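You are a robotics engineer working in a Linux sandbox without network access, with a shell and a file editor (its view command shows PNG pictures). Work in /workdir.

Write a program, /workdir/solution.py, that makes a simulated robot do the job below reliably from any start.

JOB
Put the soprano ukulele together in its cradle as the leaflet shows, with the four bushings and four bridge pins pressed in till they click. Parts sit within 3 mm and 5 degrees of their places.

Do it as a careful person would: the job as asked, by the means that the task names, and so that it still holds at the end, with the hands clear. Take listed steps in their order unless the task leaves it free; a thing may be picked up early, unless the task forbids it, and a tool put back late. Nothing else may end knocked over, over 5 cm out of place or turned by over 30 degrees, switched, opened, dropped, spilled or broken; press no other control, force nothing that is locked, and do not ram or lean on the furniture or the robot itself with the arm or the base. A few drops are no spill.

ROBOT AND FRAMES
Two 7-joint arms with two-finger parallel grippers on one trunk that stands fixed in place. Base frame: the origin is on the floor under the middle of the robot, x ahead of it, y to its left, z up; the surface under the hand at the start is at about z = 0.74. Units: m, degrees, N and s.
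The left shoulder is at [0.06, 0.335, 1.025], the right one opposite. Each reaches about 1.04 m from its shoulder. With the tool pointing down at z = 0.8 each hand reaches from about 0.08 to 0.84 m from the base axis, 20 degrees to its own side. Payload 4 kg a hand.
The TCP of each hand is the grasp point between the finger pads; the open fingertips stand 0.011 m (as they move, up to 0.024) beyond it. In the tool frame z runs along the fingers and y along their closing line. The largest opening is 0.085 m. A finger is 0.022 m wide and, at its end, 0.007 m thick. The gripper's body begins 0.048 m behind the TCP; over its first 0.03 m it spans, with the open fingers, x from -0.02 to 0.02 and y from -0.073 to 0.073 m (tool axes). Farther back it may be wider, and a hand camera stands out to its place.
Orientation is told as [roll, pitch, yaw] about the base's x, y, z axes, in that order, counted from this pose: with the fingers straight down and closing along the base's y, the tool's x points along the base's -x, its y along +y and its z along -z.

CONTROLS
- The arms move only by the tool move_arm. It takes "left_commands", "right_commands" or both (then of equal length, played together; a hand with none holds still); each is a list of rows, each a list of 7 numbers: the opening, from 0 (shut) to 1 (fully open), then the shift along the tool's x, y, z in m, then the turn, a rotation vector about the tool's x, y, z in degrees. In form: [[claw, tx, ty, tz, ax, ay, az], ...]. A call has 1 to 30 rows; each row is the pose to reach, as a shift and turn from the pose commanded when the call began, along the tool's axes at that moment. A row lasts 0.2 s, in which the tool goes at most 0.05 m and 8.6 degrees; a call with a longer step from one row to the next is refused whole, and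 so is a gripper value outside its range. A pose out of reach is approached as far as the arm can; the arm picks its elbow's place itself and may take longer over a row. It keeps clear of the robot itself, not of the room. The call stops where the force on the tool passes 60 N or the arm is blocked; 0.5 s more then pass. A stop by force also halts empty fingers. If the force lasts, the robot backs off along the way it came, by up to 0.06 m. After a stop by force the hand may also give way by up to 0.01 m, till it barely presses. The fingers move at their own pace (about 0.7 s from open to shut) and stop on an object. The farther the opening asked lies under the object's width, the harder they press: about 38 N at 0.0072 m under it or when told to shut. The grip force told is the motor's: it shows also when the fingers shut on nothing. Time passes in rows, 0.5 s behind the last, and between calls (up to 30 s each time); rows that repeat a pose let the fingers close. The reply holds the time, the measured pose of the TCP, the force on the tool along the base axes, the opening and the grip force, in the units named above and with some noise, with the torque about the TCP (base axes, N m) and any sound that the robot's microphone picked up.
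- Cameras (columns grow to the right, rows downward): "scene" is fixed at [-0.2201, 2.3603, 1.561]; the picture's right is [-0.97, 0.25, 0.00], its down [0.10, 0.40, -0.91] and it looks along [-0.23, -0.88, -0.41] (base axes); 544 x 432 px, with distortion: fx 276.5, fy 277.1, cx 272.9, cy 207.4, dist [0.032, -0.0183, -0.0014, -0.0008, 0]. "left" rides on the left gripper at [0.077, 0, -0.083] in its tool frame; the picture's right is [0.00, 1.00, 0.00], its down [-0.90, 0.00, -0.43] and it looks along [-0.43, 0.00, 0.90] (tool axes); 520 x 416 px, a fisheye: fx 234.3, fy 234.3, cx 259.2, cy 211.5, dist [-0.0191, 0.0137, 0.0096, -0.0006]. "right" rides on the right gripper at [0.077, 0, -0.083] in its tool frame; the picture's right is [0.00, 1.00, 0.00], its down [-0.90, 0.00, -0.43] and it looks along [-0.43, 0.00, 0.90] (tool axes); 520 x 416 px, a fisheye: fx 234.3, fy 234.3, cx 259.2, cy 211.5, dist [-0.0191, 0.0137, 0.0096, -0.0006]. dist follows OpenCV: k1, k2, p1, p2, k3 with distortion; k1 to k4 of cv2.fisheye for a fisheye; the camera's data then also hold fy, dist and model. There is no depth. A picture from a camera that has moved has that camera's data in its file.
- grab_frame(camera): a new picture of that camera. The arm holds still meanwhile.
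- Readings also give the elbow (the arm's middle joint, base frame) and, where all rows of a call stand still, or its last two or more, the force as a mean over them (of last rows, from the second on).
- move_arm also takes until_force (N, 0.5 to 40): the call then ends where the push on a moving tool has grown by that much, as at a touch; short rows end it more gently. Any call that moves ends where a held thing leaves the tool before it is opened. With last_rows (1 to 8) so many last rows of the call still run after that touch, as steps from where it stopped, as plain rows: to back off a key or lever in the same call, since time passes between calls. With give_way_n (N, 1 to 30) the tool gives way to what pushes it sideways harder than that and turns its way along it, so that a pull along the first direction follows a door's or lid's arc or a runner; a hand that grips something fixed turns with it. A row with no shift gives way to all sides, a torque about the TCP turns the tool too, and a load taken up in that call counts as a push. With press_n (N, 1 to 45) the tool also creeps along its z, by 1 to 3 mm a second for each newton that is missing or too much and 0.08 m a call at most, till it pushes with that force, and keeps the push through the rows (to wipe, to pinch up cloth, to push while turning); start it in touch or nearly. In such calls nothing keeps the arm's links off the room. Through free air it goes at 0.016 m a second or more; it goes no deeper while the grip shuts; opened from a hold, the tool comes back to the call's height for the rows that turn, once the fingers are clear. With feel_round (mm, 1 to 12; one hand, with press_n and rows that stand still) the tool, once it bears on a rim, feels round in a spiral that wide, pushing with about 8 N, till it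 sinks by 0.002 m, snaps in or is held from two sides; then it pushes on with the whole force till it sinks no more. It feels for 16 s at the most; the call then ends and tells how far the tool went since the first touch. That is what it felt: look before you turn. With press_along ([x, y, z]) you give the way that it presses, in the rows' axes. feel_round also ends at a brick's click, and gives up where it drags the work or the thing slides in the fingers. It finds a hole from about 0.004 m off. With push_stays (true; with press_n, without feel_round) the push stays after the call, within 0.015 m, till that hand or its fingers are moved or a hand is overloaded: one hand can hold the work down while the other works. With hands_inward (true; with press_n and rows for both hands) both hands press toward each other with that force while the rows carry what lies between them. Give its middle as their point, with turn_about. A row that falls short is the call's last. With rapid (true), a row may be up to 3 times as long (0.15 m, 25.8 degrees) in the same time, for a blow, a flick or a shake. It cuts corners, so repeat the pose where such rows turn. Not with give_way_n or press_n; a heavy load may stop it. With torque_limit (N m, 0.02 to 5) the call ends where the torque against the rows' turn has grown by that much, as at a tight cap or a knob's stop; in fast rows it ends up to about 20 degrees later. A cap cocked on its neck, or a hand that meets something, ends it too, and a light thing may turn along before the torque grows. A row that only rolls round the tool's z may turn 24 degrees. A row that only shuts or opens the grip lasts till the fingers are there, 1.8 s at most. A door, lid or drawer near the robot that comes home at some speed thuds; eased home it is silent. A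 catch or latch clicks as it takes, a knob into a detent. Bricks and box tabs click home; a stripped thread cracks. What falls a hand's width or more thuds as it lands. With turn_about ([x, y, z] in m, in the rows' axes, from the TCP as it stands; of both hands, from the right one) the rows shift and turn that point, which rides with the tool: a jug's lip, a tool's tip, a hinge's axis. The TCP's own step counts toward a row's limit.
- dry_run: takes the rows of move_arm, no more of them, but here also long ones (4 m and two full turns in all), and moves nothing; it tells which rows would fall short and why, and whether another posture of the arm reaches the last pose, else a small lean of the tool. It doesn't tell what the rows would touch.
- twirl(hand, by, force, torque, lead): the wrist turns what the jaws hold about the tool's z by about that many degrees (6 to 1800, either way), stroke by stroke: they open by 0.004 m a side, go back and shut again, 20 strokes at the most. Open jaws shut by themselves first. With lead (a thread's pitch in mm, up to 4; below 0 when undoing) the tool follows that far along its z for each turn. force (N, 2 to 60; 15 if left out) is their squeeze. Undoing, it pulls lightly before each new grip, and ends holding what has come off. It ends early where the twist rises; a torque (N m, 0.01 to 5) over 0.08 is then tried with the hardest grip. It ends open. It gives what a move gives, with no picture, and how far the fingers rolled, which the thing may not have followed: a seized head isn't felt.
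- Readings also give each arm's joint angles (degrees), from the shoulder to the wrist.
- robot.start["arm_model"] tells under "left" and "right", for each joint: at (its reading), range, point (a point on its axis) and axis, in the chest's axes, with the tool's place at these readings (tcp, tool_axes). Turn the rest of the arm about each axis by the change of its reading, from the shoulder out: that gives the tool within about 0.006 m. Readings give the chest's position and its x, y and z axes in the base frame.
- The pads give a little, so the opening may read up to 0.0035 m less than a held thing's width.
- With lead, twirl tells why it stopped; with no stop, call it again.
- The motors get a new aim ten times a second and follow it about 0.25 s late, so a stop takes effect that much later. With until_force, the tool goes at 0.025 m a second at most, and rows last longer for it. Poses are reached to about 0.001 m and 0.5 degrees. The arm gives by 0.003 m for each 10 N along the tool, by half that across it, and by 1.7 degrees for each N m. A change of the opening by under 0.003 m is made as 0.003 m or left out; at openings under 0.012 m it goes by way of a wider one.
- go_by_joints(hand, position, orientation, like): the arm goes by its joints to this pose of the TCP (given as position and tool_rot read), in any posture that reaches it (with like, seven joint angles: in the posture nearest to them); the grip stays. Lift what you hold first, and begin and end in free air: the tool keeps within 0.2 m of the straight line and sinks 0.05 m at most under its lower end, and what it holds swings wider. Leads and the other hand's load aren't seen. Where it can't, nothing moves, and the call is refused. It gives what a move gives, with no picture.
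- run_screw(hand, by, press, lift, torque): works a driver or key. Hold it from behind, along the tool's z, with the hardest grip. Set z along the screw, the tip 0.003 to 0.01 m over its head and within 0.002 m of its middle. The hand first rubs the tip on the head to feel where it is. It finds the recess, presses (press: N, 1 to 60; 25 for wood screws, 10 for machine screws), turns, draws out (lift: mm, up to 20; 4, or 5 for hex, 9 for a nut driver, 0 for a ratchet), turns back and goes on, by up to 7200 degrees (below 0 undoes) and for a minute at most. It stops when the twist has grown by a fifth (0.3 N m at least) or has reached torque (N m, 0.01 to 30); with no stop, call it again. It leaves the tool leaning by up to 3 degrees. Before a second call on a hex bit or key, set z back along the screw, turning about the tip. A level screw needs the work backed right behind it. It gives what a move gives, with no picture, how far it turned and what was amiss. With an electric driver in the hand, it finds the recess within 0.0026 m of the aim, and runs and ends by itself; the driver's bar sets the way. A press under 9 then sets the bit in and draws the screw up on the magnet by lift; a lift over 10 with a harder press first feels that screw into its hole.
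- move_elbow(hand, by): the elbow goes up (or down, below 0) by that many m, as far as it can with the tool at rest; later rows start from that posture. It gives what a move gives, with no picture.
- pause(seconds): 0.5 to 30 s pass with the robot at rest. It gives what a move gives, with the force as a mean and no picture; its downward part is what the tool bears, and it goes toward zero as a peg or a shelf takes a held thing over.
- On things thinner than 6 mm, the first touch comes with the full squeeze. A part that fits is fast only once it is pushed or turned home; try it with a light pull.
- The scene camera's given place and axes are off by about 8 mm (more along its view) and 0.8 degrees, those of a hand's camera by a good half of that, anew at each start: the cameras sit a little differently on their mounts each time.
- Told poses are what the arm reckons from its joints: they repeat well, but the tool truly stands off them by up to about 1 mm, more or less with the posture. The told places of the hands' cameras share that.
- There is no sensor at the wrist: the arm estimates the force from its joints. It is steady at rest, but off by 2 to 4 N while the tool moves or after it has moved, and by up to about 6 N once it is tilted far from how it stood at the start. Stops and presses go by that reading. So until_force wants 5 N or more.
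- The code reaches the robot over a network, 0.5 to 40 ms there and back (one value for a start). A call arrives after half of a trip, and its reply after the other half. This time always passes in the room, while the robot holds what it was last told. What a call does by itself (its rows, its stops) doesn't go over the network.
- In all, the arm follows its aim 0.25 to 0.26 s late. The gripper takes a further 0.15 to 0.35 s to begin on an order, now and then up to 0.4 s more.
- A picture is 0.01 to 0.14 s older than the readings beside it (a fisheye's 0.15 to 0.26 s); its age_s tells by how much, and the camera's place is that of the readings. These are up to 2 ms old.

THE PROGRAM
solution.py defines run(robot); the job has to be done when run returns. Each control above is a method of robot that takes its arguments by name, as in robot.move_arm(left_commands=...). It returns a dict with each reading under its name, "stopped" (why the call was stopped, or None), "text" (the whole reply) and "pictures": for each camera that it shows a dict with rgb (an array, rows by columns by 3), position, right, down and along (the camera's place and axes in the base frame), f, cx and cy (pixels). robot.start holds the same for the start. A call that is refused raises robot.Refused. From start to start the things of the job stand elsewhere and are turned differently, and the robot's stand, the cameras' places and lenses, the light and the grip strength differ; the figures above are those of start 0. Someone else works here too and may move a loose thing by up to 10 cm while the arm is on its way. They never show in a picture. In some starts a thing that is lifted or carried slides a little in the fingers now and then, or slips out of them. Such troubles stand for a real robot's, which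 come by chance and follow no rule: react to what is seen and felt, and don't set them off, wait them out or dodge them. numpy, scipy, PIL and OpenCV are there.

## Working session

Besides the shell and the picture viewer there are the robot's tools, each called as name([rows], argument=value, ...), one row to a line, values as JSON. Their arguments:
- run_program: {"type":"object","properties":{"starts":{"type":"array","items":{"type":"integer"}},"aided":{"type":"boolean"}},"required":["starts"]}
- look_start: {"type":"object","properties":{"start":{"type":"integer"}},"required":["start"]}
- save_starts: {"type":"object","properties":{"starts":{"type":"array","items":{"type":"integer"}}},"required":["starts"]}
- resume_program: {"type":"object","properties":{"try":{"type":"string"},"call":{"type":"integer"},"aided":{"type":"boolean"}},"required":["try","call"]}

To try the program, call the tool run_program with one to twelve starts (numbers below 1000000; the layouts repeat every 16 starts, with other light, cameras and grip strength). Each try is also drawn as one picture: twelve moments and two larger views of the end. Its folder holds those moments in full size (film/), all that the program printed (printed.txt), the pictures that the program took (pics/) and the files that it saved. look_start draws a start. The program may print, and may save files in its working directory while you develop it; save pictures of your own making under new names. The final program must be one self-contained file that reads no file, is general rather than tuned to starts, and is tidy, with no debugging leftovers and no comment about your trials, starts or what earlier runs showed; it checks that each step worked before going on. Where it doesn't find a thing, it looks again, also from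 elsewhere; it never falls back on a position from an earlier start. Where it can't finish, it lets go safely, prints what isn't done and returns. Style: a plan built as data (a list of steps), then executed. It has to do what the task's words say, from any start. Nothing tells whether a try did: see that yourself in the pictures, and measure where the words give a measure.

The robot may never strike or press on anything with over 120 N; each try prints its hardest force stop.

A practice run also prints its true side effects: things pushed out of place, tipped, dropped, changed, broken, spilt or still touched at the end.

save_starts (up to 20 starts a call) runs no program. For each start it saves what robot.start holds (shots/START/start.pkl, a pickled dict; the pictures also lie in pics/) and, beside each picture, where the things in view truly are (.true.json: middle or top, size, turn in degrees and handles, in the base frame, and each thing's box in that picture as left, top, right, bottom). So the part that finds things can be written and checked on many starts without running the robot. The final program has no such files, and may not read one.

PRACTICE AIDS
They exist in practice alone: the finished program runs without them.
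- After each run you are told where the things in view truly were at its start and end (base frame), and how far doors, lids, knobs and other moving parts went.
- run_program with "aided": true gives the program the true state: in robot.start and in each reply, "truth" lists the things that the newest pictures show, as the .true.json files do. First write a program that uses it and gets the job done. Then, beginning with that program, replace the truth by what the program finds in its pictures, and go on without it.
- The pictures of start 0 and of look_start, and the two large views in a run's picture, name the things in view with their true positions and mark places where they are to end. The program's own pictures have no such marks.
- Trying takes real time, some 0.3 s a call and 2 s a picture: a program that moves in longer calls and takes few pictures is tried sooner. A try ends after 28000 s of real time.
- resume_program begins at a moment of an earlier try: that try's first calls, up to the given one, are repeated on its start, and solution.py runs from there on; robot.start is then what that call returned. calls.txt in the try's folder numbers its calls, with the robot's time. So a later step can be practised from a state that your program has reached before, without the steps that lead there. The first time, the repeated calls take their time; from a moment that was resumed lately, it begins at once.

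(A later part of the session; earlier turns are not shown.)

```bash
cd /workdir; sed -n 298,345p src/60_work.py; cat src/50_bench.py
```

```text
    def glide(self, hand, target):
        """Goes to over a pose of the tool, keeping low over all that is on the way."""
        relief, points = self.relief(without=hand.load), hand_underside(max(hand.gap, hand.opening))
        if hand.load:
            points = np.vstack([points, apply(hand.held, hand.load.kind.shape.bulk)])
        path = [hand.aim] + hand.way_to(target, pace=25)
        needs = [max(T[2, 3], T[2, 3] + 10 - min(relief.gap(apply(V, points)) for V in np.linspace(T, U, 4)))
                 if relief.covers(T[:3, 3]) else max(T[2, 3], self.height(CLEAR))
                 for T, U in zip(path, path[1:] + path[-1:])]
        rows = np.arange(len(path))
        heights = (needs - 25 * np.maximum(abs(rows - rows[:, None] + 0.5) - 1.5, 0)).max(1)
        path = [hand.in_reach(at_height(T, height), 719) for T, height in zip(path, heights)]
        hand.follow(hand.way_to(path[0]) + path[1:])

    def go(self, hand, target, opening=0):
        """Takes a hand and its load to a pose of the tool; a long part is turned only once it is there."""
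        hand.opening = opening
        if hand.load and hand.load.kind.long and gap_between(hand.tool, target)[1] > 30:
            self.glide(hand, pose(target[:3, 3], hand.tool[:3, :3]))
        if norm((target - hand.aim)[:2, 3]) > 3 or gap_between(hand.aim, target)[1] > 3:
            self.glide(hand, target)
        hand.travel(target, hand.aim[2, 3])

    def lay_aside(self, hand, keep_clear=()):
        """Lays the held part on the nearest free stretch of the workboard or the table."""
        part = hand.load
        here = levelled(replace(part, pose=hand.tool @ hand.held)) @ inv(hand.held)
        relief = Relief(self.board, [p for p in self.parts if p is not part] + list(keep_clear))
        corners = apply(here @ hand.held, part.kind.shape.corners) - here[:3, 3]
        patch = Plot(np.eye(4), *zip(corners.min(0)[:2] - 30, corners.max(0)[:2] + 30), 3).points
        spots = Plot(self.board, (-230, 130), (-420, 400), 10).points.reshape(-1, 3)
        for spot in spots[np.argsort(norm(spots - here[:3, 3]))]:
            floor = relief.under(patch + spot)
            target = at_height(pose(spot, here[:3, :3]), floor.max() - corners[:, 2].min())
            if (np.ptp(floor) < 1 and floor.max() < self.height(BOARD + 1) and relief.leaves_room(shift(z=2) @ target, 85)
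                    and max(hand.arm.stretch(target), self.hands[part.kind.side].arm.stretch(target)) < 712):
                break
        self.go(hand, shift(z=10) @ target)
        hand.lower(shift(z=-3) @ target, 6, pace=2)
        part.pose = hand.tool @ hand.held
        hand.fingers(hand.gap + 10)
        hand.rise(25)

    def turn_over(self, hand):
        """Sets the held part down on top of the instrument, a quarter turn nearer to upright."""
        part, stage = hand.load, apply(self.board, STAGES[hand.side][:3])
        tool = above(self.board, 0, 0, 0, STAGES[hand.side][3]) @ turn(Y, 82)
        corners = apply(tool @ hand.held, part.kind.shape.corners)


# ---------------------------------------------------------------- the bench and the cameras

CLEAR = 55.0                    # an empty hand passes over everything with its TCP this high
SPRUCE = np.array([163, 134, 84])


def above(frame, x, y, z, yaw=0.0):
    """The tool pointing down at a point of a frame; at yaw 0 its camera is on the -x side."""
    return frame @ shift(x, y, z) @ turn(Z, yaw) @ DOWN


def fit_mount(hand, views, mount, body):
    """Refines a camera's mount and the body's pose from guesses: (share of the edges that fit, mount, body)."""
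    hand.mount = mount
    fingers = [(view, finger_shape(view.gap), lambda x: inv(hand.mount @ nudge(x)) @ DOWN) for view in views]
    x, _ = refine(fingers, [4, 4, 4, 0, 0, 0], (16, 12, 8, 5, 3))
    hand.mount = hand.mount @ nudge(x)
    body = spot_body(views[0], body[2, 3], body)[1]
    marks = [(view, BODY, lambda x, tool=view.tool: inv(tool @ hand.mount @ nudge(x)) @ body @ nudge(x[6:]))
             for view in views]
    x, counts = refine(marks + fingers, [5, 5, 5, 0.6, 0.6, 0.6, 5, 5, 0, 0, 0, 3], (10, 8, 6, 4, 3, 2, 2))
    seen, fitting = np.sum(counts, 0)
    return fitting / seen, hand.mount @ nudge(x), body @ nudge(x[6:])


class Bench:
    """The two hands and what they know of the work."""

    def __init__(self, robot):
        self.hands = {side: Hand(robot, side) for side in ("left", "right")}
        self.board = None               # the frame of the body as it was found in its cradle
        self.parts, self.views = [], []
        self.doubts = []                # parts that did not show where they were thought to be

    def height(self, z):
        return self.board[2, 3] + z

    def relief(self, without=None, zone=WORKSPACE):
        return Relief(self.board, [part for part in self.parts if part is not without], zone)

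    @property
    def decoys(self):
        """What has been taken for a part more than once, and was none."""
        return [a for a, b in combinations(self.doubts, 2) if a.overlaps(b)]

    def loose(self, kind):
        return [part for part in self.parts if part.kind.name == kind.name and not part.fitted]

    def missing(self, kind):
        return max(kind.count - sum(part.kind.name == kind.name for part in self.parts), 0)

    def park(self, hand):
        side = 1 if hand.side == "left" else -1
        spot = shift(400, side * 480, self.height(200)) @ turn(Z, side * 45) @ DOWN
        if gap_between(hand.tool, spot)[0] > 20:
            hand.travel(spot, self.height(120))

    def take_hand(self, side):
        """One hand, with the other out of its way."""
        for other in self.hands.values():
            if other.side != side:
                self.park(other)
        return self.hands[side]

    def find_body(self):
        top = 740 - TABLE
        score, body = max((spot_body(hand.first_view, top) for hand in self.hands.values()), key=lambda f: f[0])
        for hand in self.hands.values():
            if score < 0.6:
                hand.move(shift(550, 150 * np.sign(hand.tool[1, 3]), 1080) @ DOWN)
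                score, body = spot_body(hand.look(), top)
        if score < 0.6:
            raise Trouble("the body is not in sight")
        self.board = body

    def tune_camera(self, side):
        """Learns how a camera sits on its hand and how it renders colours, from a touch and views of the body."""
        hand = self.take_hand(side)
        sign = 1 if side == "left" else -1
        on_top = hand.in_reach(above(self.board, -30, sign * 40, fingertip(0), sign * 45), 712)
        hand.travel(shift(z=25) @ on_top, self.height(CLEAR), 0)
        top = self.height(hand.feel(shift(z=-15) @ on_top) - 15) - hand.offset[2]
        note("top", top, hand.force)
        readings, views = [], []
        for x, y, z, yaw, lean in ((50, 0, 90, 0, 0), (0, 50, 70, 90, 0), (0, 20, 110, 90, 20), (-40, 0, 70, 180, 0)):
            spot = above(self.board, x, sign * (y + 40), z, sign * yaw) @ turn(Y, lean)
            hand.travel(hand.in_reach(spot), self.height(CLEAR), 85)
            readings.append(hand.tool)
            views.append(hand.look())
        hand.learn_told_mount(readings, views)
        self.board = at_height(self.board, top + hand.offset[2])

        colours, seen = views[0].colours(Plot(self.board, (-45, 45), (40, 100), 3).points)
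        hand.balance = hand.balance * SPRUCE / np.median(colours[seen], 0)
        fits = []
        for start in sorted(product((0, -6, 6), (0, -6, 6), (0, -9, 9)), key=lambda start: norm(np.array(start))):
            fits.append(fit_mount(hand, views, hand.told_mount @ shift(*start), self.board))
            if fits[-1][0] > 0.8:
                break
        share, mount, body = max(fits, key=lambda found: found[0])
        note("tuned", share, len(fits), as_six(inv(hand.told_mount) @ mount))
        if share < 0.6:
            raise Trouble("its views of the body do not agree")
        hand.mount, self.board = mount, body

    def look_from(self, hand, spots):
        """Pictures with the tool over some points of the workboard, each given with a yaw, or as near as it gets."""
        views = []
        for x, y, z, yaw in spots:
            with suppress(Short):
                hand.travel(hand.in_reach(above(self.board, x, y, z, yaw)), self.height(max(z, CLEAR)), 85)
            views.append(hand.look())
        return views

    def survey(self, side, aside=0, zone=WORKSPACE):
        """Takes pictures of one hand's half of a zone."""
        near, far, end, outward = (110, 330, 520, 40) if side == "left" else (-140, -400, -520, -40)
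        spots = [(50, near, 180), (50, far, 180), (-40, far, 0), (-40, near, 0)]
        if zone is TABLETOP:
            spots += [(-220, near, 0), (-220, far, 0), (-120, end, outward), (20, end, outward)]
        self.views += self.look_from(self.take_hand(side), [(x - aside, y + aside, 110, yaw) for x, y, yaw in spots])

    def take_stock(self):
        """Finds the parts in the pictures of the surveys."""
        for kind in KINDS:
            self.parts += in_holders(self.views, kind, self.relief())
        for kind in KINDS:
            if self.missing(kind):
                self.parts += lying_about(self.views, kind, self.missing(kind), self.relief())
        self.views = []

    def search_near(self, kind, point):
        """Looks for a part round a point, from two sides and, unless it shows plainly, from farther round."""
        x, y, _ = apply(inv(self.board), point)
        hand, views = self.take_hand(kind.side), []
        for spots in ([(-40, -25, 180), (40, 25, 0)], [(0, 130, 0), (0, -130, 0)]):
            views += self.look_from(hand, [(min(x + dx, 80 if yaw else 190), y + dy, 70, yaw) for dx, dy, yaw in spots])
            found = lying_about(views, kind, 1, self.relief(), self.decoys, point, 220)
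            if found and found[0].sureness > 0.4:
                break
        self.parts += found

    def notice_pins(self, view, point):
        """Finds anew, in a picture from close by, the pins that lie round a point."""
        near = [pin for pin in self.loose(PINS) if norm(pin.middle - point) < 50]
        relief = Relief(self.board, [part for part in self.parts if part not in near])
        for found in lying_about([view], PINS, 3, relief, centre=point, reach=50):
            known = min(near, key=lambda pin: norm(pin.middle - found.middle), default=None)
            if known and norm(known.middle - found.middle) < 10:
                near.remove(known)
                known.pose, known.sureness = found.pose, found.sureness
            elif found.sureness > 0.4:
                self.parts.append(found)

    def locate(self, kind):
        """Makes sure that a loose part of a kind is known; one that can roll is looked for all over the table."""
        zone = WORKSPACE if kind.period else TABLETOP
        for aside in (0, 60, -50):
            for side in sorted(self.hands, key=lambda side: side != kind.side):
                if not self.loose(kind):
                    self.survey(side, aside, zone)
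                    self.parts += lying_about(self.views, kind, self.missing(kind), self.relief(zone=zone), self.decoys)
                    self.views = []
            if self.loose(kind):
                return
            self.doubts = []
        raise Trouble(f"no {kind.name} is in sight")
```

```bash
cd /workdir; cat src/33_kit.py; cat src/10_geometry.py
```

```text
# ---------------------------------------------------------------- the parts and the workboard

# Mixes of the logarithms of red, green and blue in which a material stands out in any light. A wood is told by
# a band of values, given with its soft ends; the others by being above a least value and their surroundings.
Tint = namedtuple("Tint", "mix least band", defaults=(0, None))
PALE, YELLOW = Tint((0, 0, 1), least=4.25), Tint((0, 0.7, -0.7))
DARK_BROWN = Tint((2.2, -2.8, 0.15), band=(-1.75, -1.45, -0.9, -0.6))
RED_BROWN = Tint((2.2, -2.8, 0.15), band=(-1.3, -0.9, 3, 4))


def ring(radius, x, y, first):
    """Offsets (x, y, spin) at a point and round it."""
    return [(x, y, 0)] + [(x + radius * np.cos(a), y + radius * np.sin(a), 0)
                          for a in np.radians(first + np.array([0, 180, 60, 240, 120, 300]))]


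def grid(xs, ys, spins, count):
    """So many offsets (x, y, spin) mixed from some values of each, which are given with the likeliest first."""
    return sorted(product(xs, ys, spins),
                  key=lambda o: 2 * xs.index(o[0]) + ys.index(o[1]) + 2 * spins.index(o[2]))[:count]


@dataclass(eq=False)
class Kind:
    """A kind of part: how it looks, how it may lie and how it is held."""
    name: str
    side: str               # the hand that fits it
    count: int
    shape: Shape
    tint: Tint
    grip: tuple             # x, y, z of the fingertips' middle and the yaw of the tool
    width: float            # between the fingers
    holders: tuple = ()     # where the workboard's holders take it, in the body's frame
    tip: float = 0.0        # how far it is tipped about its x when it is taken
    lyings: tuple = (0,)    # how far it may be tipped about its x when it lies about
    period: int = 360       # the turn about its z that leaves it the same, 0 if any does
    least: float = 0.5      # the share of its edges that pictures have to confirm
    in_hand: Shape = None   # how it looks between the fingers, if that is different
    telltale: Shape = None  # edges that show only if it is the right way up
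    glints: tuple = ()      # pale details that could be taken for pale parts
    tries: tuple = (ring(1.1, 0, 0, 0),) * 2     # rounds of offsets at which it is tried in its place
    righted: "Kind" = None  # if it has toppled: what it becomes by a quarter turn that brings its y up

    @property
    def long(self):
        return np.ptp(self.shape.corners[:, 1]) > 100

    @property
    def slides(self):
        """Shifts along a part over which its looks change little."""
        if self.long:
            return [shift(y=y) for y in (0, -8, 8, -16, 16, -24, 24)]
        return [shift(x=x) for x in ((0, -7, 7, -13, 13) if np.ptp(self.shape.corners[:, 0]) > 30 else (0,))]

    @property
    def height_doubt(self):
        """How far its height may differ from that of lying flat on what is under it."""
        return 1.5 if self.long else 0.4

    @property
    def thin(self):
        """Whether the fingertips have to go down to the floor for it."""
        return self.grip[2] + self.lying(self.tip)[2, 3] < 0.6

    @property
    def odds(self):
        """A bonus for fitting pictures the right way up, which is the likeliest."""
        return 0 if self.righted else 0.08

    @property
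    def forms(self):
        """The ways in which it may stand, or have toppled."""
        return [kind for kind in KINDS + TOPPLED if kind.name == self.name]

    def lying(self, tip):
        """Its pose when it lies tipped on a floor, with its middle over the origin."""
        corners = apply(turn(X, tip), self.shape.corners)
        middle = (corners.min(0) + corners.max(0)) / 2
        return shift(-middle[0], -middle[1], -corners[:, 2].min()) @ turn(X, tip)

    def toppled(self, shape, depth, period):
        """The same part a quarter turn farther from upright; it is held with its next foot just out of the fingers."""
        return replace(self, shape=shape, grip=(0, shape.corners[:, 1].min() + 12.5, -depth, -90), period=period,
                       width=min(np.ptp(shape.corners[:, 0]), 72), holders=(), telltale=None, righted=self)


BODIES = Kind("body", None, 1, BODY, None, None, None)
NECKS = Kind("neck", "right", 1, NECK, RED_BROWN, (0, -95, -14, -90), 38.0, [(144.8, -108.1, -15.1)], lyings=(0, 4),
             least=0.6, glints=[solid.corners for solid in NECK_KEYS + NECK_DOWELS + NECK_POSTS])
FRETBOARDS = Kind("fretboard", "left", 1, FRETBOARD, DARK_BROWN, (0, 110, -4.3, 90), 40.0, [(152, -45.7, -40)],
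                  least=0.55, glints=[prism([(21, y - 1), (21, y + 1)], 1, 0) for y in FRETS])
NUTS = Kind("nut", "right", 1, bone_block(34, 4.9, 11), PALE, (0, 0, -4.5, 180), 5.2, [(142, -425.6, -36.3)], period=180,
            in_hand=held_bone_block(34, 4.9, 11),
            tries=(grid([0], [-0.2, 0.25, -0.65, 0.7, -1.1], [0, 0.9, -0.9], 12),) * 2)
BUSHINGS = Kind("bushing", "right", 4, BUSHING, YELLOW, (0, 0, -4.5, 180), 12.3,
                [(-53, -390.6, -40.1), (-23, -435.6, -40.1), (7, -390.6, -40.1), (37, -435.6, -40.1)], period=0,
                tries=(ring(1.1, -0.3, 0, 0),) * 2)
BRIDGES = Kind("bridge", "left", 1, BRIDGE, DARK_BROWN, (0, 0, -6.5, 180), 26.0, [(137, 239.4, -39.1)], least=0.35,
               telltale=SADDLE_SLOT)
SADDLES = Kind("saddle", "left", 1, bone_block(53.6, 2.9, 10), PALE, (0, 0, -4, 180), 3.2, [(-23, 199.4, -37.3)],
               period=180, in_hand=held_bone_block(53.6, 2.9, 10),
               tries=(grid([-0.2, 0.6, -1], [0, 0.5, -0.5, 1, -1], [0, -0.7, 0.7], 24),) * 2)
PINS = Kind("pin", "left", 4, PIN, PALE, (0, -7, -3.6, 90), 7.0, tip=83, lyings=(83,), period=0, least=0.55,
            in_hand=HELD_PIN, tries=(ring(0.9, 0, -0.9, 90), ring(1.3, 0, -0.9, 0)))
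KINDS = [NECKS, FRETBOARDS, BRIDGES, NUTS, SADDLES, BUSHINGS, PINS]

TOPPLED = [NUTS.toppled(bone_block(34, 11, 4.9), 4.5, 180), SADDLES.toppled(bone_block(53.6, 10, 2.9), 2.7, 180),
           BUSHINGS.toppled(tumbled(BUSHING, -90), 10, 360), BRIDGES.toppled(tumbled(BRIDGE, -90), 16, 360)]
TOPPLED += [TOPPLED[2].toppled(tumbled(BUSHING, 180, BUSHING.marks), 4.5, 0),
            TOPPLED[3].toppled(tumbled(BRIDGE, 180, [circle(x, -5, 2.2, 10, RED, RISE) for x in STRINGS]), 6.5, 360)]


@dataclass(eq=False)
class Part:
    """One part, and where it was last seen."""
    kind: Kind
    pose: np.ndarray
    fitted: bool = False
    sureness: float = 1.0

    @property
    def middle(self):
        return apply(self.pose, self.kind.shape.middle)

    def overlaps(self, other):
        """Whether both would be one and the same part."""
        return other.kind.name == self.kind.name and norm(other.middle - self.middle) < 0.8 * self.kind.forms[0].width


def box(x0, x1, y0, y1):
    return np.array([(x0, y0), (x1, y0), (x1, y1), (x0, y1)], float)


def disc(radius, x=0.0, y=0.0):
    return lathed([(radius, 0)], x, y)[:, :2]


def both_sides(half_outline):
    return np.vstack([half_outline, np.array(half_outline)[::-1] * (-1, 1)])


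# Outlines and heights, in the body's frame, of the workboard and what is fixed to it.
BOARD, TABLE = -55.2, -68.2
FIXTURES = [
    (box(-98.5, 202, -471, 288), BOARD),
    (both_sides(BODY_OUTLINE), 0),
    *[(disc(5.5, side * x, y), -35) for side in (-1, 1) for x, y in ((91.5, 107), (46, 162), (60.5, 10), (64, -46))],
    (box(-7, 7, -317, -276), -13.5),
    (box(138, 152, -350, -308), -28),
    *[(box(x - 4, x + 4, -106, -94), -47) for x in (131.5, 158.5)],
    *[(box(124, 180, y - 4, y + 4), -45) for y in (-13, 127)],
    (box(134, 150, -434, -417), -47),
    *[(disc(4, x, y), -47) for x, y, _ in BUSHINGS.holders],
    *[(box(x - 4, x + 4, 222, 257), -47) for x in (117, 157)],
    (box(-35, -11, 191, 208), -47),
    (box(-81.7, 54.3, 239, 259), -46.5),
]


# Ranges of x and y: the zone that is clear of the leaflet and the things beyond the workboard's ends, and a wider one.
WORKSPACE, TABLETOP = ((-280, 245), (-570, 460)), ((-400, 245), (-620, 505))


class Relief:
    """A map of how high the workboard, its fixtures and some parts stand in a zone of the table."""

    CELL, CORNER, SIZE = 0.5, np.array([-320, -640]), np.array([1280, 2360])

    def __init__(self, board, parts, zone=WORKSPACE):
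        self.board, self.parts, self.zone = board, parts, np.array(zone)
        outlines = list(FIXTURES)
        for part in parts:
            outlines += [(hull(corners), corners[:, 2].max())
                         for corners in part.kind.shape.solids_at(inv(board) @ part.pose)]
        self.heights = np.full(self.SIZE[::-1], TABLE, np.float32)
        for outline, top in sorted(outlines, key=lambda item: item[1]):
            cv2.fillPoly(self.heights, [np.int32((outline - self.CORNER) / self.CELL * 16)], float(top), shift=4)

    def under(self, points):
        """The height in the room of what lies under some points."""
        cells = np.rint((apply(inv(self.board), points)[..., :2] - self.CORNER) / self.CELL)
        cells = np.clip(cells, 0, self.SIZE - 1).astype(int)
        return self.heights[cells[..., 1], cells[..., 0]] + self.board[2, 3]

    def gap(self, points):
        """By how much the lowest of some points clears what is under it."""
        return (points[..., 2] - self.under(points)).min(-1)

    def buries(self, part, share):
        """Whether more than a share of a part would be inside of something else."""
        points = apply(part.pose, part.kind.shape.bulk)
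        return (points[:, 2] < self.under(points) - 4).mean() > share

    def leaves_room(self, tool, opening, margin=-2):
        """Whether a hand would stand clear of everything, the leaflet behind the workboard included."""
        points = apply(tool, hand_underside(opening))
        x, _, z = apply(inv(self.board), points).T
        return self.gap(points) > margin and (x < 226 + 0.4 * (z - TABLE)).all()

    def in_sight(self, eye, point):
        return self.gap(point + np.arange(8, 120)[:, None] * unit(eye - point)) > 0

    def covers(self, points):
        """Whether points lie in its zone."""
        flat = apply(inv(self.board), points)[..., :2]
        return ((self.zone[:, 0] < flat) & (flat < self.zone[:, 1])).all(-1)
import copy
import re
from collections import namedtuple
from contextlib import contextmanager, suppress
from dataclasses import dataclass, field, replace
from functools import cached_property, reduce
from itertools import combinations, product

import cv2
import numpy as np
from scipy import ndimage, optimize
from scipy.spatial.transform import Rotation


# ---------------------------------------------------------------- geometry

X, Y, Z = np.eye(3)


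def pose(position=(0, 0, 0), rotation=np.eye(3)):
    T = np.eye(4)
    T[:3, :3], T[:3, 3] = rotation, position
    return T


def shift(x=0.0, y=0.0, z=0.0):
    return pose((x, y, z))


def turn(axis, degrees):
    """A turn about a unit axis through the origin."""
    a = np.radians(degrees)
    K = np.array([[0, -axis[2], axis[1]], [axis[2], 0, -axis[0]], [-axis[1], axis[0], 0]])
    return pose(rotation=np.eye(3) + np.sin(a) * K + (1 - np.cos(a)) * K @ K)


def nudge(six):
    """The pose given by a shift and a rotation vector in degrees."""
    return pose(six[:3], Rotation.from_rotvec(six[3:6], degrees=True).as_matrix())


def as_six(T):
    return np.r_[T[:3, 3], Rotation.from_matrix(T[:3, :3]).as_rotvec(degrees=True)]


def inv(T):
    return pose(-T[:3, :3].T @ T[:3, 3], T[:3, :3].T)


def about(point, T):
    """A turn, made about a point instead of the origin."""
    return pose(point) @ T @ pose(-point)


def apply(T, points):
    return np.asarray(points, float) @ T[:3, :3].T + T[:3, 3]


def norm(vectors):
    return np.sqrt(np.einsum("...i,...i", vectors, vectors))


def unit(vectors):
    return vectors / (norm(vectors)[..., None] + 1e-12)


def angle_between(a, b):
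    return np.degrees(np.arccos(np.clip(unit(a) @ unit(b), -1, 1)))


def heading(vector):
    return np.degrees(np.arctan2(vector[1], vector[0]))


def gap_between(A, B):
    """How far apart two poses are: (millimetres, degrees)."""
    six = as_six(inv(A) @ B)
    return norm(six[:3]), norm(six[3:])


def roll_of(T):
    """The share of a turn that is about its own z, from -180 to 180 degrees."""
    return np.degrees(np.arctan2(T[1, 0] - T[0, 1], T[0, 0] + T[1, 1]))


def at_height(T, z):
    return shift(z=z - T[2, 3]) @ T


DOWN = turn(Y, 180)     # the tool pointing down, its camera on the robot's side
```

```bash
cd /workdir; cat src/40_hand.py
```

```text
# ---------------------------------------------------------------- arms and hands

class Trouble(Exception):
    """A step did not work out."""


class Short(Trouble):
    """A hand did not get where it was sent."""


class Lost(Trouble):
    """A part is not where it was thought to be."""


class Doubtful(Lost):
    """What was taken for a part may be none."""


class Stuck(Trouble):
    """A part is in its place, but will not go home."""


def hand_underside(opening):
    """Points, in the tool's frame, on those faces of the hand that look toward its fingertips."""
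    tip, half = fingertip(opening), opening / 2
    faces = [(-12, 12, half, half + 8.5, tip), (-10, 10, half, half + 15, tip - 5), (-12, 12, half, half + 21, tip - 14),
             (-13, 13, half, half + 25, tip - 24), (-15, 15, 0, half + 29, tip - 34), (-20, 20, 0, half + 37, tip - 44),
             (-21, 21, 0, 74, -48), (0, 102, 0, 26, -58), (-62, 0, 0, 40, -78)]
    return np.array([(x, side * y, z) for x0, x1, y0, y1, z in faces for side in (-1, 1)
                     for x in np.linspace(x0, x1, 9) for y in np.linspace(y0, y1, 7)])


def between_pads(opening):
    """Points, in the tool's frame, that the pads sweep through beside what they close on."""
    return np.array(list(product((-11, -7, 7, 11), np.linspace(-opening / 2, opening / 2, 9),
                                 fingertip(opening) - np.array([0, 12, 24]))))


class Arm:
    """The joints of one arm, for choosing postures that are far from their limits."""

    EASY = np.array([-10, 55, -35, 70, 30, 65, 0])
    SCALE = np.array([120, 120, 50, 200, 80, 200, 500])
    LOW = np.array([-110, 0, -110, 24, -120, 22, -155])
    HIGH = np.array([90, 95, 60, 130, 120, 102, 155])

    def __init__(self, model, chest):
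        self.at, self.range = np.array(model["at"]), np.array(model["range"])
        self.points = np.array(model["point"]) * 1000 + chest
        self.axes = unit(np.array(model["axis"]))
        self.tool = pose(np.array(model["tcp"]) * 1000 + chest,
                         Rotation.from_matrix(np.array(model["tool_axes"]).T).as_matrix())
        self.shoulder = self.points[1]
        self.wrist = apply(inv(self.tool), self.points[5])
        self.hand_sense = np.sign(self.axes[6] @ self.tool[:3, 2])

    def forward(self, joints):
        T = np.eye(4)
        for point, axis, angle in zip(self.points, self.axes, joints - self.at):
            step = turn(axis, angle)
            step[:3, 3] = point - step[:3, :3] @ point
            T = T @ step
        return T @ self.tool

    def stretch(self, tool):
        """How far the wrist is from the shoulder."""
        return norm(apply(tool, self.wrist) - self.shoulder)

    def reaches(self, tool):
        """Whether it gets to a pose of the tool in a posture that is not too awkward."""
        return self.stretch(tool) < 716 and self.posture(tool)[1] < 5

    def posture(self, tool, seeds=None):
        """The easiest joint angles for a pose of the tool, and how awkward they are."""
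        def strain(joints):
            miss = as_six(inv(tool) @ self.forward(joints))
            beyond = np.maximum(self.LOW - joints, 0) + np.maximum(joints - self.HIGH, 0)
            return np.r_[miss[:3], 3 * miss[3:], (joints - self.EASY) / self.SCALE, beyond / 8]

        if seeds is None:
            seeds = [np.r_[self.EASY[:6], roll] for roll in (-120, 0, 120)]
        low, high = self.range[:, 0] + 3, self.range[:, 1] - 3
        best = min((optimize.least_squares(strain, np.clip(seed, low + 1, high - 1), bounds=(low, high),
                                           ftol=1e-3, max_nfev=40) for seed in seeds), key=lambda r: r.cost)
        return best.x, 2 * best.cost


class Hand:
    """One arm with its gripper and camera."""

    def __init__(self, robot, side):
        self.robot, self.side = robot, side
        start = robot.start
        self.arm = Arm(start["arm_model"][side], np.array(start["chest position"]) * 1000)
        self.offset = np.zeros(3)       # from the arm's readings to the places told for its camera
        self.balance = np.ones(3)
        self.clicked = False
        self.load = self.held = None    # the part that it holds, and that part's pose in the tool's frame
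        self.least_gap = 0.0            # a narrower gap means that it has lost the part
        self.read(start)
        self.aim, self.opening = self.tool, min(self.gap, 85)
        self.first_view = View(start["pictures"][side], self)
        self.told_mount = inv(self.tool) @ self.first_view.told
        self.mount = self.told_mount

    def read(self, reply):
        rotation = Rotation.from_euler("xyz", reply[f"{self.side}_tool_rot"], degrees=True).as_matrix()
        self.tool = pose(np.array(reply[f"{self.side}_position"]) * 1000 + self.offset, rotation) @ DOWN
        self.gap = reply[f"{self.side}_finger_gap"] * 1000
        self.force = np.array(reply[f"{self.side}_ft_force"])
        self.joints = np.array(reply[f"{self.side}_joint angles"])
        self.elbow = reply[f"{self.side}_elbow"][2] * 1000
        self.reply = reply
        self.clicked |= bool(re.search(r"heard:.*(snap|click)", reply.get("text", "")))
        return reply

    def order(self, control, **arguments):
        try:
            return self.read(control(**arguments))
        except self.robot.Refused as refusal:
            raise Trouble(f"the robot refused a move ({refusal})") from None

    def look(self):
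        view = View(self.robot.grab_frame(camera=self.side)["pictures"][self.side], self)
        self.tool = view.tool
        return view

    def learn_told_mount(self, readings, views):
        """Finds how the places told for the camera follow from the arm's readings."""
        terms = np.vstack([np.c_[T[:3, :3], np.eye(3)] for T in readings] + [0.05 * np.eye(6)[3:]])
        gaps = np.concatenate([view.told[:3, 3] - T[:3, 3] for T, view in zip(readings, views)] + [np.zeros(3)])
        answer = np.linalg.lstsq(terms, gaps, rcond=None)[0]
        turns = Rotation.from_matrix([(inv(T) @ view.told)[:3, :3] for T, view in zip(readings, views)])
        self.told_mount = self.mount = pose(answer[:3], turns.mean().as_matrix())
        self.offset, self.aim = self.offset + answer[3:], pose(answer[3:]) @ self.aim
        self.tool = views[-1].tool

    def play(self, path, gain=0.4, **options):
        """Runs rows through some poses, and keeps track of the pose that the arm now aims at.

        gain says how far to go by the readings for that; it is 0 if the tool may end up resting on something.
        """
        rows = [[self.opening / 85, *(as_six(inv(self.aim) @ T) * [0.001, 0.001, 0.001, 1, 1, 1]).tolist()]
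                for T in path]
        reply = self.order(self.robot.move_arm, **{f"{self.side}_commands": rows}, **options)
        sinking, self.aim = path[-1][2, 3] < self.aim[2, 3] + 2, path[-1]
        if reply["stopped"]:
            self.aim = self.tool
        elif gain and norm(self.force) < 10:
            off = as_six(inv(self.aim) @ self.tool)
            self.aim = self.aim @ nudge(off * (1.0 if norm(off[:3]) > 0.9 or norm(off[3:]) > 1 else gain))
        if self.load and (self.gap < self.least_gap or "left the tool" in str(reply["stopped"])):
            self.load = None
            raise Lost("it slipped out of the fingers")
        if sinking and "leant on" in reply["text"]:
            raise Trouble(f"the {self.side} arm touches something")
        return reply

    def follow(self, path, **options):
        """Goes through some poses, until it is stopped or falls short."""
        for first in range(0, len(path), 30):
            rows = path[first:first + 30]
            reply = self.play(rows, **options)
            distance, angle = gap_between(self.tool, rows[-1])
            if reply["stopped"] or distance > 12 or angle > 1.5:
                break

    def way_to(self, target, pace=35.0, swing=7.0):
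        """Poses along the straight way to a pose, so many millimetres and degrees apart.

        It rolls the way round that the last joint allows.
        """
        way = inv(self.aim) @ target
        roll = roll_of(way)
        tilt = as_six(way @ turn(Z, -roll))
        if abs(roll) > 90 or abs(roll) > 10 and abs(self.joints[6] + self.arm.hand_sense * roll) > 110:
            wanted = self.arm.hand_sense * (self.arm.posture(target)[0][6] - self.joints[6])
            roll += 360.0 * round((wanted - roll) / 360)
        count = int(np.ceil(max(norm(tilt[:3]) / pace, np.hypot(norm(tilt[3:]), roll) / swing, 1e-3)))
        return [self.aim @ nudge(tilt * k / count) @ turn(Z, roll * k / count) for k in range(1, count + 1)]

    def move(self, target, opening=None, pace=35.0, settle=1, **options):
        """Goes straight to a pose, and stays there for some rows to settle."""
        if opening is not None:
            self.opening = opening
        self.follow(self.way_to(target, pace) + [target] * settle, **options)

    def poise(self, target, **options):
        """Goes to a pose as exactly as it can, with the elbow well above the bench."""
        self.move(target, settle=2, **options)
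        if self.elbow < self.arm.shoulder[2] - 60:
            self.order(self.robot.move_elbow, hand=self.side, by=0.1)
            note("elbow", self.elbow, self.joints, as_six(inv(target) @ self.tool))
        for _ in range(3):
            if gap_between(self.tool, target)[0] > 0.35 and not self.reply["stopped"]:
                self.play([target] * 2, gain=0.7)

    def travel(self, target, height, opening=None):
        """Goes up to a height, over to a pose and down to it."""
        if self.tool[2, 3] < height - 3:
            self.move(self.in_reach(at_height(self.aim, height), 719), settle=0)
        over = self.in_reach(at_height(target, max(height, target[2, 3])), 719)
        if max(gap_between(self.aim, over)) > 3:
            self.move(over, opening, settle=0)
        if gap_between(self.tool, over)[1] > 3 and not self.reply["stopped"]:
            note("JUMP", self.joints, gap_between(self.tool, over))
            self.rise(70)
            self.jump(self.in_reach(shift(z=70) @ over))
        self.move(target, opening, pace=20, settle=3)
        if gap_between(self.tool, target)[0] > 5 or gap_between(self.tool, target)[1] > 3:
            raise Short(f"the {self.side} hand did not get where it was sent")

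    def jump(self, target, joints=None):
        """Goes by its joints to a pose, in an easy posture."""
        if joints is None:
            joints = self.arm.posture(target)[0]
        angles = Rotation.from_matrix((target @ DOWN)[:3, :3]).as_euler("xyz", degrees=True)
        self.order(self.robot.go_by_joints, hand=self.side, orientation=angles.tolist(), like=joints.tolist(),
                   position=((target[:3, 3] - self.offset) / 1000).tolist())
        self.aim = self.tool

    def fingers(self, opening):
        self.opening, self.load = min(opening, 85), None
        self.play([self.aim] * 2)

    def lower(self, target, force=7.0, pace=1.5, **options):
        """Goes to a pose until it meets some force, and tells how far above the pose it stands."""
        self.move(target, pace=pace, until_force=force, **options)
        return self.tool[2, 3] - target[2, 3]

    def feel(self, target):
        """Sets the fingertips lightly on what lies a little above a pose, and tells how far above it they stand."""
        self.lower(target, 6, pace=3, gain=0)
        for _ in range(8):
            if self.lower(shift(z=-3) @ self.tool, 6, pace=1, gain=0) > 1.7 or self.tool[2, 3] < target[2, 3] - 2:
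                break
        return self.tool[2, 3] - target[2, 3]

    def rise(self, distance, pace=20.0, **options):
        self.move(self.in_reach(shift(z=distance) @ self.tool, 719), pace=pace, **options)

    def in_reach(self, tool, stretch=700):
        """The pose, drawn level toward the shoulder as far as needed."""
        while self.arm.stretch(tool) > stretch:
            tool = pose(5 * unit((self.arm.shoulder - apply(tool, self.arm.wrist)) * (1, 1, 0))) @ tool
        return tool

    def leaning(self, tool, pivot, stretch=716, pitching=6):
        """The pose, leaned about a point of the tool as far as needed to reach it, mostly by pitching."""
        def leaned(angles):
            return tool @ about(pivot, nudge(np.r_[0, 0, 0, angles, 0]))

        angles = np.zeros(2)
        while self.arm.stretch(leaned(angles)) > stretch and norm(angles) < 40:
            slope = np.array([self.arm.stretch(leaned(angles + d)) - self.arm.stretch(leaned(angles))
                              for d in 0.1 * np.eye(2)])
            angles -= 0.25 * unit(slope * (1, pitching))
        return leaned(angles)
```

```bash
cd /workdir; sed -n 150,307p src/20_vision.py; sed -n 296,310p src/60_work.py
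```

```text
                 for solid in self.solids]
        return np.vstack([np.stack(grid, -1).reshape(-1, 3) for grid in grids])

    def solids_at(self, place):
        return [apply(place, solid.corners) for solid in self.solids]

    def edges(self, eye):
        """The edges that show from a point given in the shape's frame."""
        return (self.marks if eye[2] > 0 else []) + self.outline(eye)

    def outline(self, eye):
        if not any(solid.mix for solid in self.solids):
            return []
        flat = perspective(self.corners, eye)
        rings = [silhouette(solid.corners, flat) for solid in self.solids]
        outlines, found = [flat(ring) for ring in rings], []
        for solid, ring in zip(self.solids, rings):
            if solid.mix is None:
                continue
            sides = np.roll(ring, -1, 0) - ring
            ends = np.cumsum(norm(sides))
            spots = np.arange(self.spacing / 2, ends[-1], self.spacing)
            side = np.searchsorted(ends, spots)
            along = unit(sides[side])
            points = ring[side] + sides[side] - along * (ends[side] - spots)[:, None]
            outward = unit(np.cross(along, points - eye))
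            outward *= np.sign(((points - solid.corners.mean(0)) * outward).sum(1))[:, None]
            free = angle_sine(along, points - eye) > 0.35
            beside = flat(points + 0.6 * outward)
            for other, outline in zip(rings, outlines):
                if other is not ring and (outline.max(0) > beside.min(0)).all() and (outline.min(0) < beside.max(0)).all():
                    free &= ~inside_convex(outline, beside)
            found.append(Edges(points[free], along[free], outward[free], solid.mix, solid.kind))
        return merged(found)


def perspective(corners, eye):
    """A function that flattens points as an eye sees them when it looks toward some corners."""
    ahead = unit(unit(corners - eye).mean(0))
    across = np.linalg.svd(ahead[None])[2][1:]
    return lambda points: (points - eye) @ across.T / np.maximum((points - eye) @ ahead, 1)[:, None]


def silhouette(corners, flat):
    return corners[cv2.convexHull(np.float32(flat(corners) * 1000), returnPoints=False)[:, 0]]


def merged(marks):
    """The same edges, those of one mix and kind joined."""
    kinds = dict.fromkeys((m.mix, m.kind) for m in marks)
    return [Edges(*(np.vstack([m[k] for m in marks if (m.mix, m.kind) == key]) for k in range(3)), *key)
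            for key in kinds]


def angle_sine(a, b):
    return norm(np.cross(unit(a), unit(b)))


def hull(points):
    """The outline of some points, seen from above."""
    return cv2.convexHull(np.float32(points[:, :2]).copy())[:, 0].astype(float)


def inside_convex(ring, points):
    sides, to = np.roll(ring, -1, 0) - ring, points[..., None, :] - ring
    turns = sides[:, 0] * to[..., 1] - sides[:, 1] * to[..., 0]
    return (turns > 0).all(-1) | (turns < 0).all(-1)


def match_edges(view, shape, place, reach):
    """Pairs the visible edge points of a shape with the picture's edges within reach (pixels).

    place is the shape's pose in the camera's frame. Returns the points, the pixels found for
    them, the directions searched and weights, which are zero where there is no edge.
    """
    found = [(np.zeros((0, 3)), np.zeros((0, 2)), np.zeros((0, 2)), np.zeros(0))]
    steps = np.arange(-reach - 2, reach + 2.01, 0.5)
    for edges in shape.edges(inv(place)[:3, 3]):
        seen = view.sees(apply(place, edges.points + 0.8 * edges.outward))
        if not seen.any():
            continue
        points = edges.points[seen]
        px, further, outside = (view.lens(apply(place, points + 0.1 * d))
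                                for d in (0, edges.along[seen], edges.outward[seen]))
        tangent = unit(further - px)
        normal = tangent[:, ::-1] * (-1, 1)
        normal *= np.sign((normal * (outside - px)).sum(1))[:, None]
        line = px[:, None] + steps[:, None] * normal[:, None]
        profile = np.mean([view.sample(edges.mix, line + k * tangent[:, None]) for k in (-1, 0, 1)], 0)
        if abs(edges.kind) == 1:
            answer = (profile[:, 5:-1] - profile[:, 1:-5]) * edges.kind / 2
        else:
            answer = (2 * profile[:, 3:-3] - profile[:, 6:] - profile[:, :-6]) * edges.kind / 4
        before, middle, after = answer[:, :-2], answer[:, 1:-1], answer[:, 2:]
        merit = np.where((middle >= before) & (middle > after), middle, 0)
        merit = merit * np.exp(-0.5 * (steps[4:-4] / (0.8 * reach)) ** 2)
        best = np.arange(len(points)), merit.argmax(1)
        a, b, c = before[best], middle[best], after[best]
        offset = steps[4:-4][best[1]] + 0.25 * np.clip((a - c) / np.minimum(a - 2 * b + c, -1e-6), -2, 2)
        weight = np.where(merit[best] > 1.2, np.minimum(b / 6, 1), 0)
        found.append((points, px + offset[:, None] * normal, normal, weight))
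    return [np.concatenate(column) for column in zip(*found)]


def refine(sights, spread, reaches):
    """Finds the parameters, near zero, that lay shapes onto the edges in their pictures.

    sights are (view, shape, place), place giving the shape's pose in the camera's frame for some
    parameters; spread says how far each parameter is expected from zero. Returns the parameters
    and, for each sight, how many edge points were in view and how many of them fit.
    """
    spread = np.maximum(np.array(spread, float), 1e-4)
    x, loose = np.zeros(len(spread)), np.flatnonzero(spread > 1e-3)

    def misfits(x):
        return [((view.lens(apply(place(x), points)) - px) * normal).sum(1)
                for (view, _, place), (points, px, normal, _) in zip(sights, matches)]

    for reach in reaches:
        matches = [match_edges(view, shape, place(x), reach) for view, shape, place in sights]
        strength = np.concatenate([m[3] for m in matches])
        misfit = np.concatenate(misfits(x))
        slopes = np.zeros((len(misfit), len(x)))
        for k in loose:
            slopes[:, k] = (np.concatenate(misfits(x + 0.01 * np.eye(len(x))[k])) - misfit) / 0.01
        step = np.zeros(len(x))
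        for width in (0.8, 0.5, 0.3, 0.25, 0.25):
            weight = 3 * strength / (1 + ((misfit + slopes @ step) / (width * reach)) ** 2) ** 2
            step = -np.linalg.solve(slopes.T @ (weight[:, None] * slopes) + np.diag(spread ** -2),
                                    slopes.T @ (weight * misfit) + x / spread ** 2)
        x = x + step
    return x, [(len(r), float((m[3] * (abs(r) < 0.8)).sum())) for r, m in zip(misfits(x), matches)]


Fit = namedtuple("Fit", "pose score scores")
NEAR, WIDE = (3, 2, 2), (8, 6, 4, 3, 2, 2)


def fit(views, shape, guess, spread, reaches=WIDE, axes=None):
    """The pose of a shape near a guess, and the share of its edges that the pictures confirm.

    spread holds the doubt in the guess: shifts along some axes, then turns about them. Unless
    given, these are the room's axes through the shape's middle.
    """
    if axes is None:
        axes = pose(apply(guess, shape.middle))
    local = inv(axes) @ guess
    sights = [(view, shape, lambda x, eye=inv(view.camera) @ axes: eye @ nudge(x) @ local) for view in views]
    x, counts = refine(sights, spread, reaches)
    seen, fitting = np.array(counts).T
    return Fit(axes @ nudge(x) @ local, fitting.sum() / max(seen.sum(), 16), fitting / np.maximum(seen, 16))


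def best_fit(views, shape, guess, starts, *settings):
    """The best of the fits that begin at some shifts from a guess."""
    fits = [fit(views, shape, guess @ start, *settings) for start in starts]
    best = max(fits, key=lambda found: found.score)
    return fits[0] if fits[0].score > best.score - 0.02 else fit(views, shape, best.pose, *settings)
        raise Lost("it had to be drawn out of a corner")

    def glide(self, hand, target):
        """Goes to over a pose of the tool, keeping low over all that is on the way."""
        relief, points = self.relief(without=hand.load), hand_underside(max(hand.gap, hand.opening))
        if hand.load:
            points = np.vstack([points, apply(hand.held, hand.load.kind.shape.bulk)])
        path = [hand.aim] + hand.way_to(target, pace=25)
        needs = [max(T[2, 3], T[2, 3] + 10 - min(relief.gap(apply(V, points)) for V in np.linspace(T, U, 4)))
                 if relief.covers(T[:3, 3]) else max(T[2, 3], self.height(CLEAR))
                 for T, U in zip(path, path[1:] + path[-1:])]
        rows = np.arange(len(path))
        heights = (needs - 25 * np.maximum(abs(rows - rows[:, None] + 0.5) - 1.5, 0)).max(1)
        path = [hand.in_reach(at_height(T, height), 719) for T, height in zip(path, heights)]
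        hand.follow(hand.way_to(path[0]) + path[1:])
```

```bash
cd /workdir; cat src/35_search.py
```

```text
# ---------------------------------------------------------------- searching in pictures

class Plot:
    """A level rectangle of the room, divided into square cells, on which pictures are laid out."""

    def __init__(self, frame, x_range, y_range, cell):
        self.frame, self.cell, self.corner = frame, cell, np.array([x_range[0], y_range[0]], float)
        x, y = np.meshgrid(np.arange(*x_range, cell), np.arange(*y_range, cell))
        self.points = apply(frame, np.dstack([x, y, 0 * x]))

    def place(self, column, row, yaw=0.0):
        return self.frame @ shift(*(self.corner + np.array([column, row]) * self.cell)) @ turn(Z, yaw)

    def stencil(self, polygons, yaw, rim):
        """Some polygons turned about their origin, and a band of a width round them."""
        size = int((max(norm(np.array(p)).max() for p in polygons) + rim) / self.cell) + 2
        inner = np.zeros((2 * size + 1,) * 2, np.uint8)
        for polygon in polygons:
            corners = np.array(polygon) @ turn(Z, yaw)[:2, :2].T / self.cell + size
            cv2.fillPoly(inner, [np.int32(corners * 16)], 1, shift=4)
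        distance = cv2.distanceTransform(1 - inner, cv2.DIST_L2, 3) * self.cell
        return np.float32(inner), np.float32((distance > 0) & (distance <= rim))

    def best(self, scores, yaws, count, apart):
        """The best places in a stack of score maps, one map for each yaw: (score, pose)."""
        top, found = np.max(scores, 0), []
        for _ in range(count):
            row, column = np.unravel_index(top.argmax(), top.shape)
            yaw = yaws[np.argmax([s[row, column] for s in scores])]
            found.append((float(top[row, column]), self.place(column, row, yaw)))
            cv2.circle(top, (int(column), int(row)), int(apart / self.cell), -9, -1)
        return found


def mean_under(stencil, values, seen):
    """The mean of the seen values under a stencil, wherever it is put; unseen parts count for little."""
    total, area = (cv2.filter2D(np.float32(a), -1, stencil, borderType=cv2.BORDER_CONSTANT)
                   for a in (values * seen, seen))
    return total / np.maximum(area, 0.6 * stencil.sum())


def spot_body(view, height, near=None):
    """The likeliest place of the pale top with its dark sound hole: (score, pose)."""
    if near is None:
        plot, yaws = Plot(shift(z=height), (200, 1000), (-550, 550), 3.0), np.arange(-180, 180, 6)
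    else:
        plot, yaws = Plot(near, (-130, 130), (-120, 200), 1.0), np.arange(-6, 7, 1.5)
    colours, seen = view.colours(plot.points)
    light = np.log(colours[..., 0] + colours[..., 1] + 8)
    light -= np.median(light[seen])
    hole, ring = plot.stencil([disc(19)], 0, 32)
    darkness = mean_under(ring, light, seen) - mean_under(hole, light, seen)
    scores = []
    for yaw in yaws:
        top, round_it = plot.stencil([both_sides(BODY_OUTLINE)], yaw, 15)
        paleness = mean_under(top, light, seen) - mean_under(round_it, light, seen)
        scores.append(np.minimum(paleness + 0.3 * darkness, 2 * darkness))
    return plot.best(scores, yaws, 1, 50)[0]


Patch = namedtuple("Patch", "score pose view masked kind lying")


def likeness(colours, seen, tint, breadth):
    """How much each cell of a picture looks like a material, from 0 to 1; a part is so many cells broad at most."""
    values = cv2.GaussianBlur(np.float32(np.log(colours + 6) @ tint.mix), (0, 0), 0.7)
    values[~seen] = 9
    if tint.band:
        return np.float32(np.interp(values, tint.band, (0, 1, 1, 0)))
    values, window = np.maximum(values, tint.least), np.ones((int(breadth) | 1,) * 2, np.uint8)
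    return np.minimum((values - cv2.morphologyEx(values, cv2.MORPH_OPEN, window)) / 0.4, 1) * seen


def spot(view, kind, lying, relief, floor, reach, count):
    """Scores and poses of patches that have a part's colour and outline, near a point of a floor."""
    corners = apply(lying, kind.shape.corners)
    breadth, length = np.sort(np.ptp(corners[:, :2], axis=0))
    cell = float(np.clip(length / 60, 1.2, 4))
    plot = Plot(pose(floor + 0.7 * corners[:, 2].max() * Z), (-reach, reach), (-reach, reach), cell)
    colours, seen = view.colours(plot.points)
    like = likeness(colours, seen & relief.covers(plot.points), kind.tint, (breadth + 12) / cell)
    outlines = [hull(apply(lying, solid.corners)) for solid in kind.shape.solids if solid not in NECK_KEYS]
    yaws = np.arange(0, 360, np.degrees(6 * cell / length))
    if kind.period == 180 or length < breadth + 1:
        yaws = yaws[yaws < (kind.period or 1)]
    scores = []
    for yaw in yaws:
        inner, rim = plot.stencil(outlines, yaw, 3 + cell)
        scores.append(cv2.filter2D(like, -1, inner / inner.sum() - rim / rim.sum(), borderType=cv2.BORDER_CONSTANT))
    return [found for found in plot.best(scores, yaws, count, 0.4 * length + 4) if found[0] > 0.2]


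def lookalikes(kind, relief, decoys):
    """Solids round all that is known and could be taken for a part of a kind."""
    solids = [apply(relief.board, lathed([(34, 0)]))]
    for part in relief.parts + [decoy for decoy in decoys if decoy.kind.name == kind.name]:
        if part.kind.tint == kind.tint:
            solids += part.kind.shape.solids_at(part.pose)
        elif kind.tint is PALE:
            solids += [apply(part.pose, corners) for corners in part.kind.glints]
    return solids


def patches_of(views, kind, count, relief, decoys, centre, reach):
    """What looks like a part of a kind, on the workboard or on top of the instrument; the best first."""
    patches = []
    for view in views:
        masked = view.behind(lookalikes(kind, relief, decoys))
        for form, tip, level in product(kind.forms, kind.lyings, (BOARD, 0)):
            floor = np.r_[view.camera[:2, 3] if centre is None else centre[:2], relief.board[2, 3] + level]
            patches += [Patch(score, place, view, masked, form, form.lying(tip))
                        for score, place in spot(masked, form, form.lying(tip), relief, floor, reach, count)
                        if kind.long or relief.under(place[:3, 3]) > floor[2] - 20]
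    return sorted(patches, key=lambda patch: -patch.score)


def shows(patch, part):
    """Whether a patch lies on the picture of a part."""
    outline = hull(patch.view.pixels(apply(part.pose, part.kind.shape.corners)))
    return cv2.pointPolygonTest(np.float32(outline), patch.view.pixels(patch.pose[:3, 3]).tolist(), True) > -3


def on_floor(patch, floor=None):
    """The poses, either way round, in which a part would lie on a floor and be seen as a patch."""
    eye, top = patch.view.camera[:3, 3], 0.7 * apply(patch.lying, patch.kind.shape.corners)[:, 2].max()
    sight = patch.pose[:3, 3] - eye
    middle = patch.pose[:3, 3] if floor is None else eye + sight * (floor + top - eye[2]) / sight[2]
    flips = (0, 180) if patch.kind.period == 360 or patch.kind is PINS else (0,)
    return [pose(middle - top * Z, patch.pose[:3, :3]) @ turn(Z, flip) @ patch.lying for flip in flips]


def settlings(patch, relief):
    """The poses in which a part would rest on something and be seen as a patch."""
    floors = np.unique(relief.under(Plot(pose(patch.pose[:3, 3]), (-90, 90), (-90, 90), 2.5).points).round())
    return [place for floor in floors for place in on_floor(patch, floor)
            if (abs(relief.under(apply(place, patch.kind.shape.bulk)) - floor) < 1.5).mean() > 0.08
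            and not relief.buries(Part(patch.kind, place), 0.4)]


def witnesses(views, point, relief):
    """The pictures that have a point in sight, the nearest first."""
    able = [v for v in views if v.sees(apply(inv(v.camera), point)) and relief.in_sight(v.camera[:3, 3], point)]
    return sorted(able, key=lambda view: norm(view.camera[:3, 3] - point))


def confirm(views, kind, guess):
    return best_fit(views, kind.shape, guess, kind.slides, [3, 3, kind.height_doubt, 0.3, 0.3, 5], (7, 5, 3, 2, 2))


def in_holders(views, kind, relief):
    """The parts of a kind that some pictures show in the workboard's holders."""
    found = []
    for holder in kind.holders:
        guess = relief.board @ shift(*holder)
        able = witnesses(views, apply(guess, kind.shape.middle * (1, 1, 0)), relief)
        seen = able and confirm(able[:2], kind, guess)
        if seen and seen.score > kind.least:
            found.append(Part(kind, seen.pose))
    return found


def sift(views, kind, seeds):
    """The pose, level or not, in which a long part best covers its colour in some pictures.

    Poses are scattered round some seeds, and then ever more closely round the best of them.
    """
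    edges = kind.shape.outline(kind.shape.middle + 1000 * Z)[0]
    probes = np.vstack([(edges.points + side * edges.outward)[::2] for side in (-4, 4)]) - kind.shape.middle
    maps = []
    for view in views:
        rays = view.rays(np.dstack(np.meshgrid(*map(np.arange, view.hidden.shape[::-1]))))
        seen = view.sees(400 * rays @ view.camera[:3, :3])
        like = likeness(view.rgb * view.hand.balance, seen, kind.tint, 0)
        maps.append(cv2.GaussianBlur(np.float32(np.where(seen, like, 0.5)), (0, 0), 1.3))
    poses, chance = np.array(seeds) @ pose(kind.shape.middle), np.random.default_rng(0)
    for scale in (1, 1, 0.6, 0.4, 0.25, 0.15):
        steps = chance.normal(0, scale, (1200, 6)) * (5, 15, 10, 10, 10, 3)
        poses = np.vstack([poses, [poses[k % len(poses)] @ nudge(step) for k, step in enumerate(steps)]])
        scores = 0
        for view, like in zip(views, maps):
            local = inv(view.camera) @ poses
            px = np.float32(view.lens(probes @ local[:, :3, :3].transpose(0, 2, 1) + local[:, None, :3, 3]))
            inside, outside = np.hsplit(cv2.remap(like, px[..., 0], px[..., 1], cv2.INTER_LINEAR, borderValue=0.5), 2)
            scores = scores + (inside - outside).mean(1)
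        poses = poses[np.argsort(-scores)[:30]]
    return poses[0] @ pose(-kind.shape.middle)


def long_part(patches, relief):
    """The long part that some patches show, if any; it may lean on something."""
    kind, views = patches[0].kind, list(dict.fromkeys(patch.view for patch in patches))
    guess = sift(list(dict.fromkeys(patch.masked for patch in patches)), kind,
                 [place for patch in patches for place in on_floor(patch)])
    starts = [about(kind.shape.middle, turn(Z, flip)) @ slide for flip in (0, 180) for slide in kind.slides[:3]]
    seen = best_fit(witnesses(views, apply(guess, kind.shape.middle), relief)[:2] or views, kind.shape, guess, starts,
                    [3, 3, 3, 3, 8, 2], (7, 5, 3, 2, 2), guess @ pose(kind.shape.middle))
    return [Part(kind, seen.pose, sureness=patches[0].score * seen.score)] * bool(seen.score > kind.least)


def lying_about(views, kind, wanted, relief, decoys=(), centre=None, reach=260):
    """Up to so many parts of a kind that some pictures show and that are not known yet, the surest first."""
    patches = patches_of(views, kind, 1 if kind.long else wanted + 5, relief, decoys, centre, reach)
    if patches and kind.long:
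        return long_part(patches[:6], relief)
    found = []
    while patches and (len(found) < wanted or patches[0].score > found[wanted - 1].sureness):
        first = patches[0]
        alike = [p for p in patches if p.view is first.view
                 and norm(p.view.pixels(p.pose[:3, 3]) - p.view.pixels(first.pose[:3, 3])) < 10]
        patches = [p for p in patches if not any(p is q for q in alike)]
        others = [view for view in views if view is not first.view]
        fits = [(confirm([first.view] + witnesses(others, apply(guess, patch.kind.shape.middle), relief)[:1],
                         patch.kind, guess), patch.kind) for patch in alike for guess in settlings(patch, relief)]
        fits = [(seen, form) for seen, form in fits if not relief.buries(Part(form, seen.pose), 0.2)]
        if not fits:
            continue
        best, form = max(fits, key=lambda item: item[0].score + item[1].odds)
        part = Part(form, best.pose, sureness=first.score * best.score)
        if (best.score > kind.least and part.sureness > 0.22 and relief.covers(part.middle + 22 * X)
                and first.masked.sees(apply(inv(first.view.camera), part.middle))
                and not any(part.overlaps(other) for other in relief.parts)):
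            patches = [p for p in patches if not shows(p, part)]
            found = sorted(found + [part], key=lambda item: -item.sureness)
    return found[:wanted]
```

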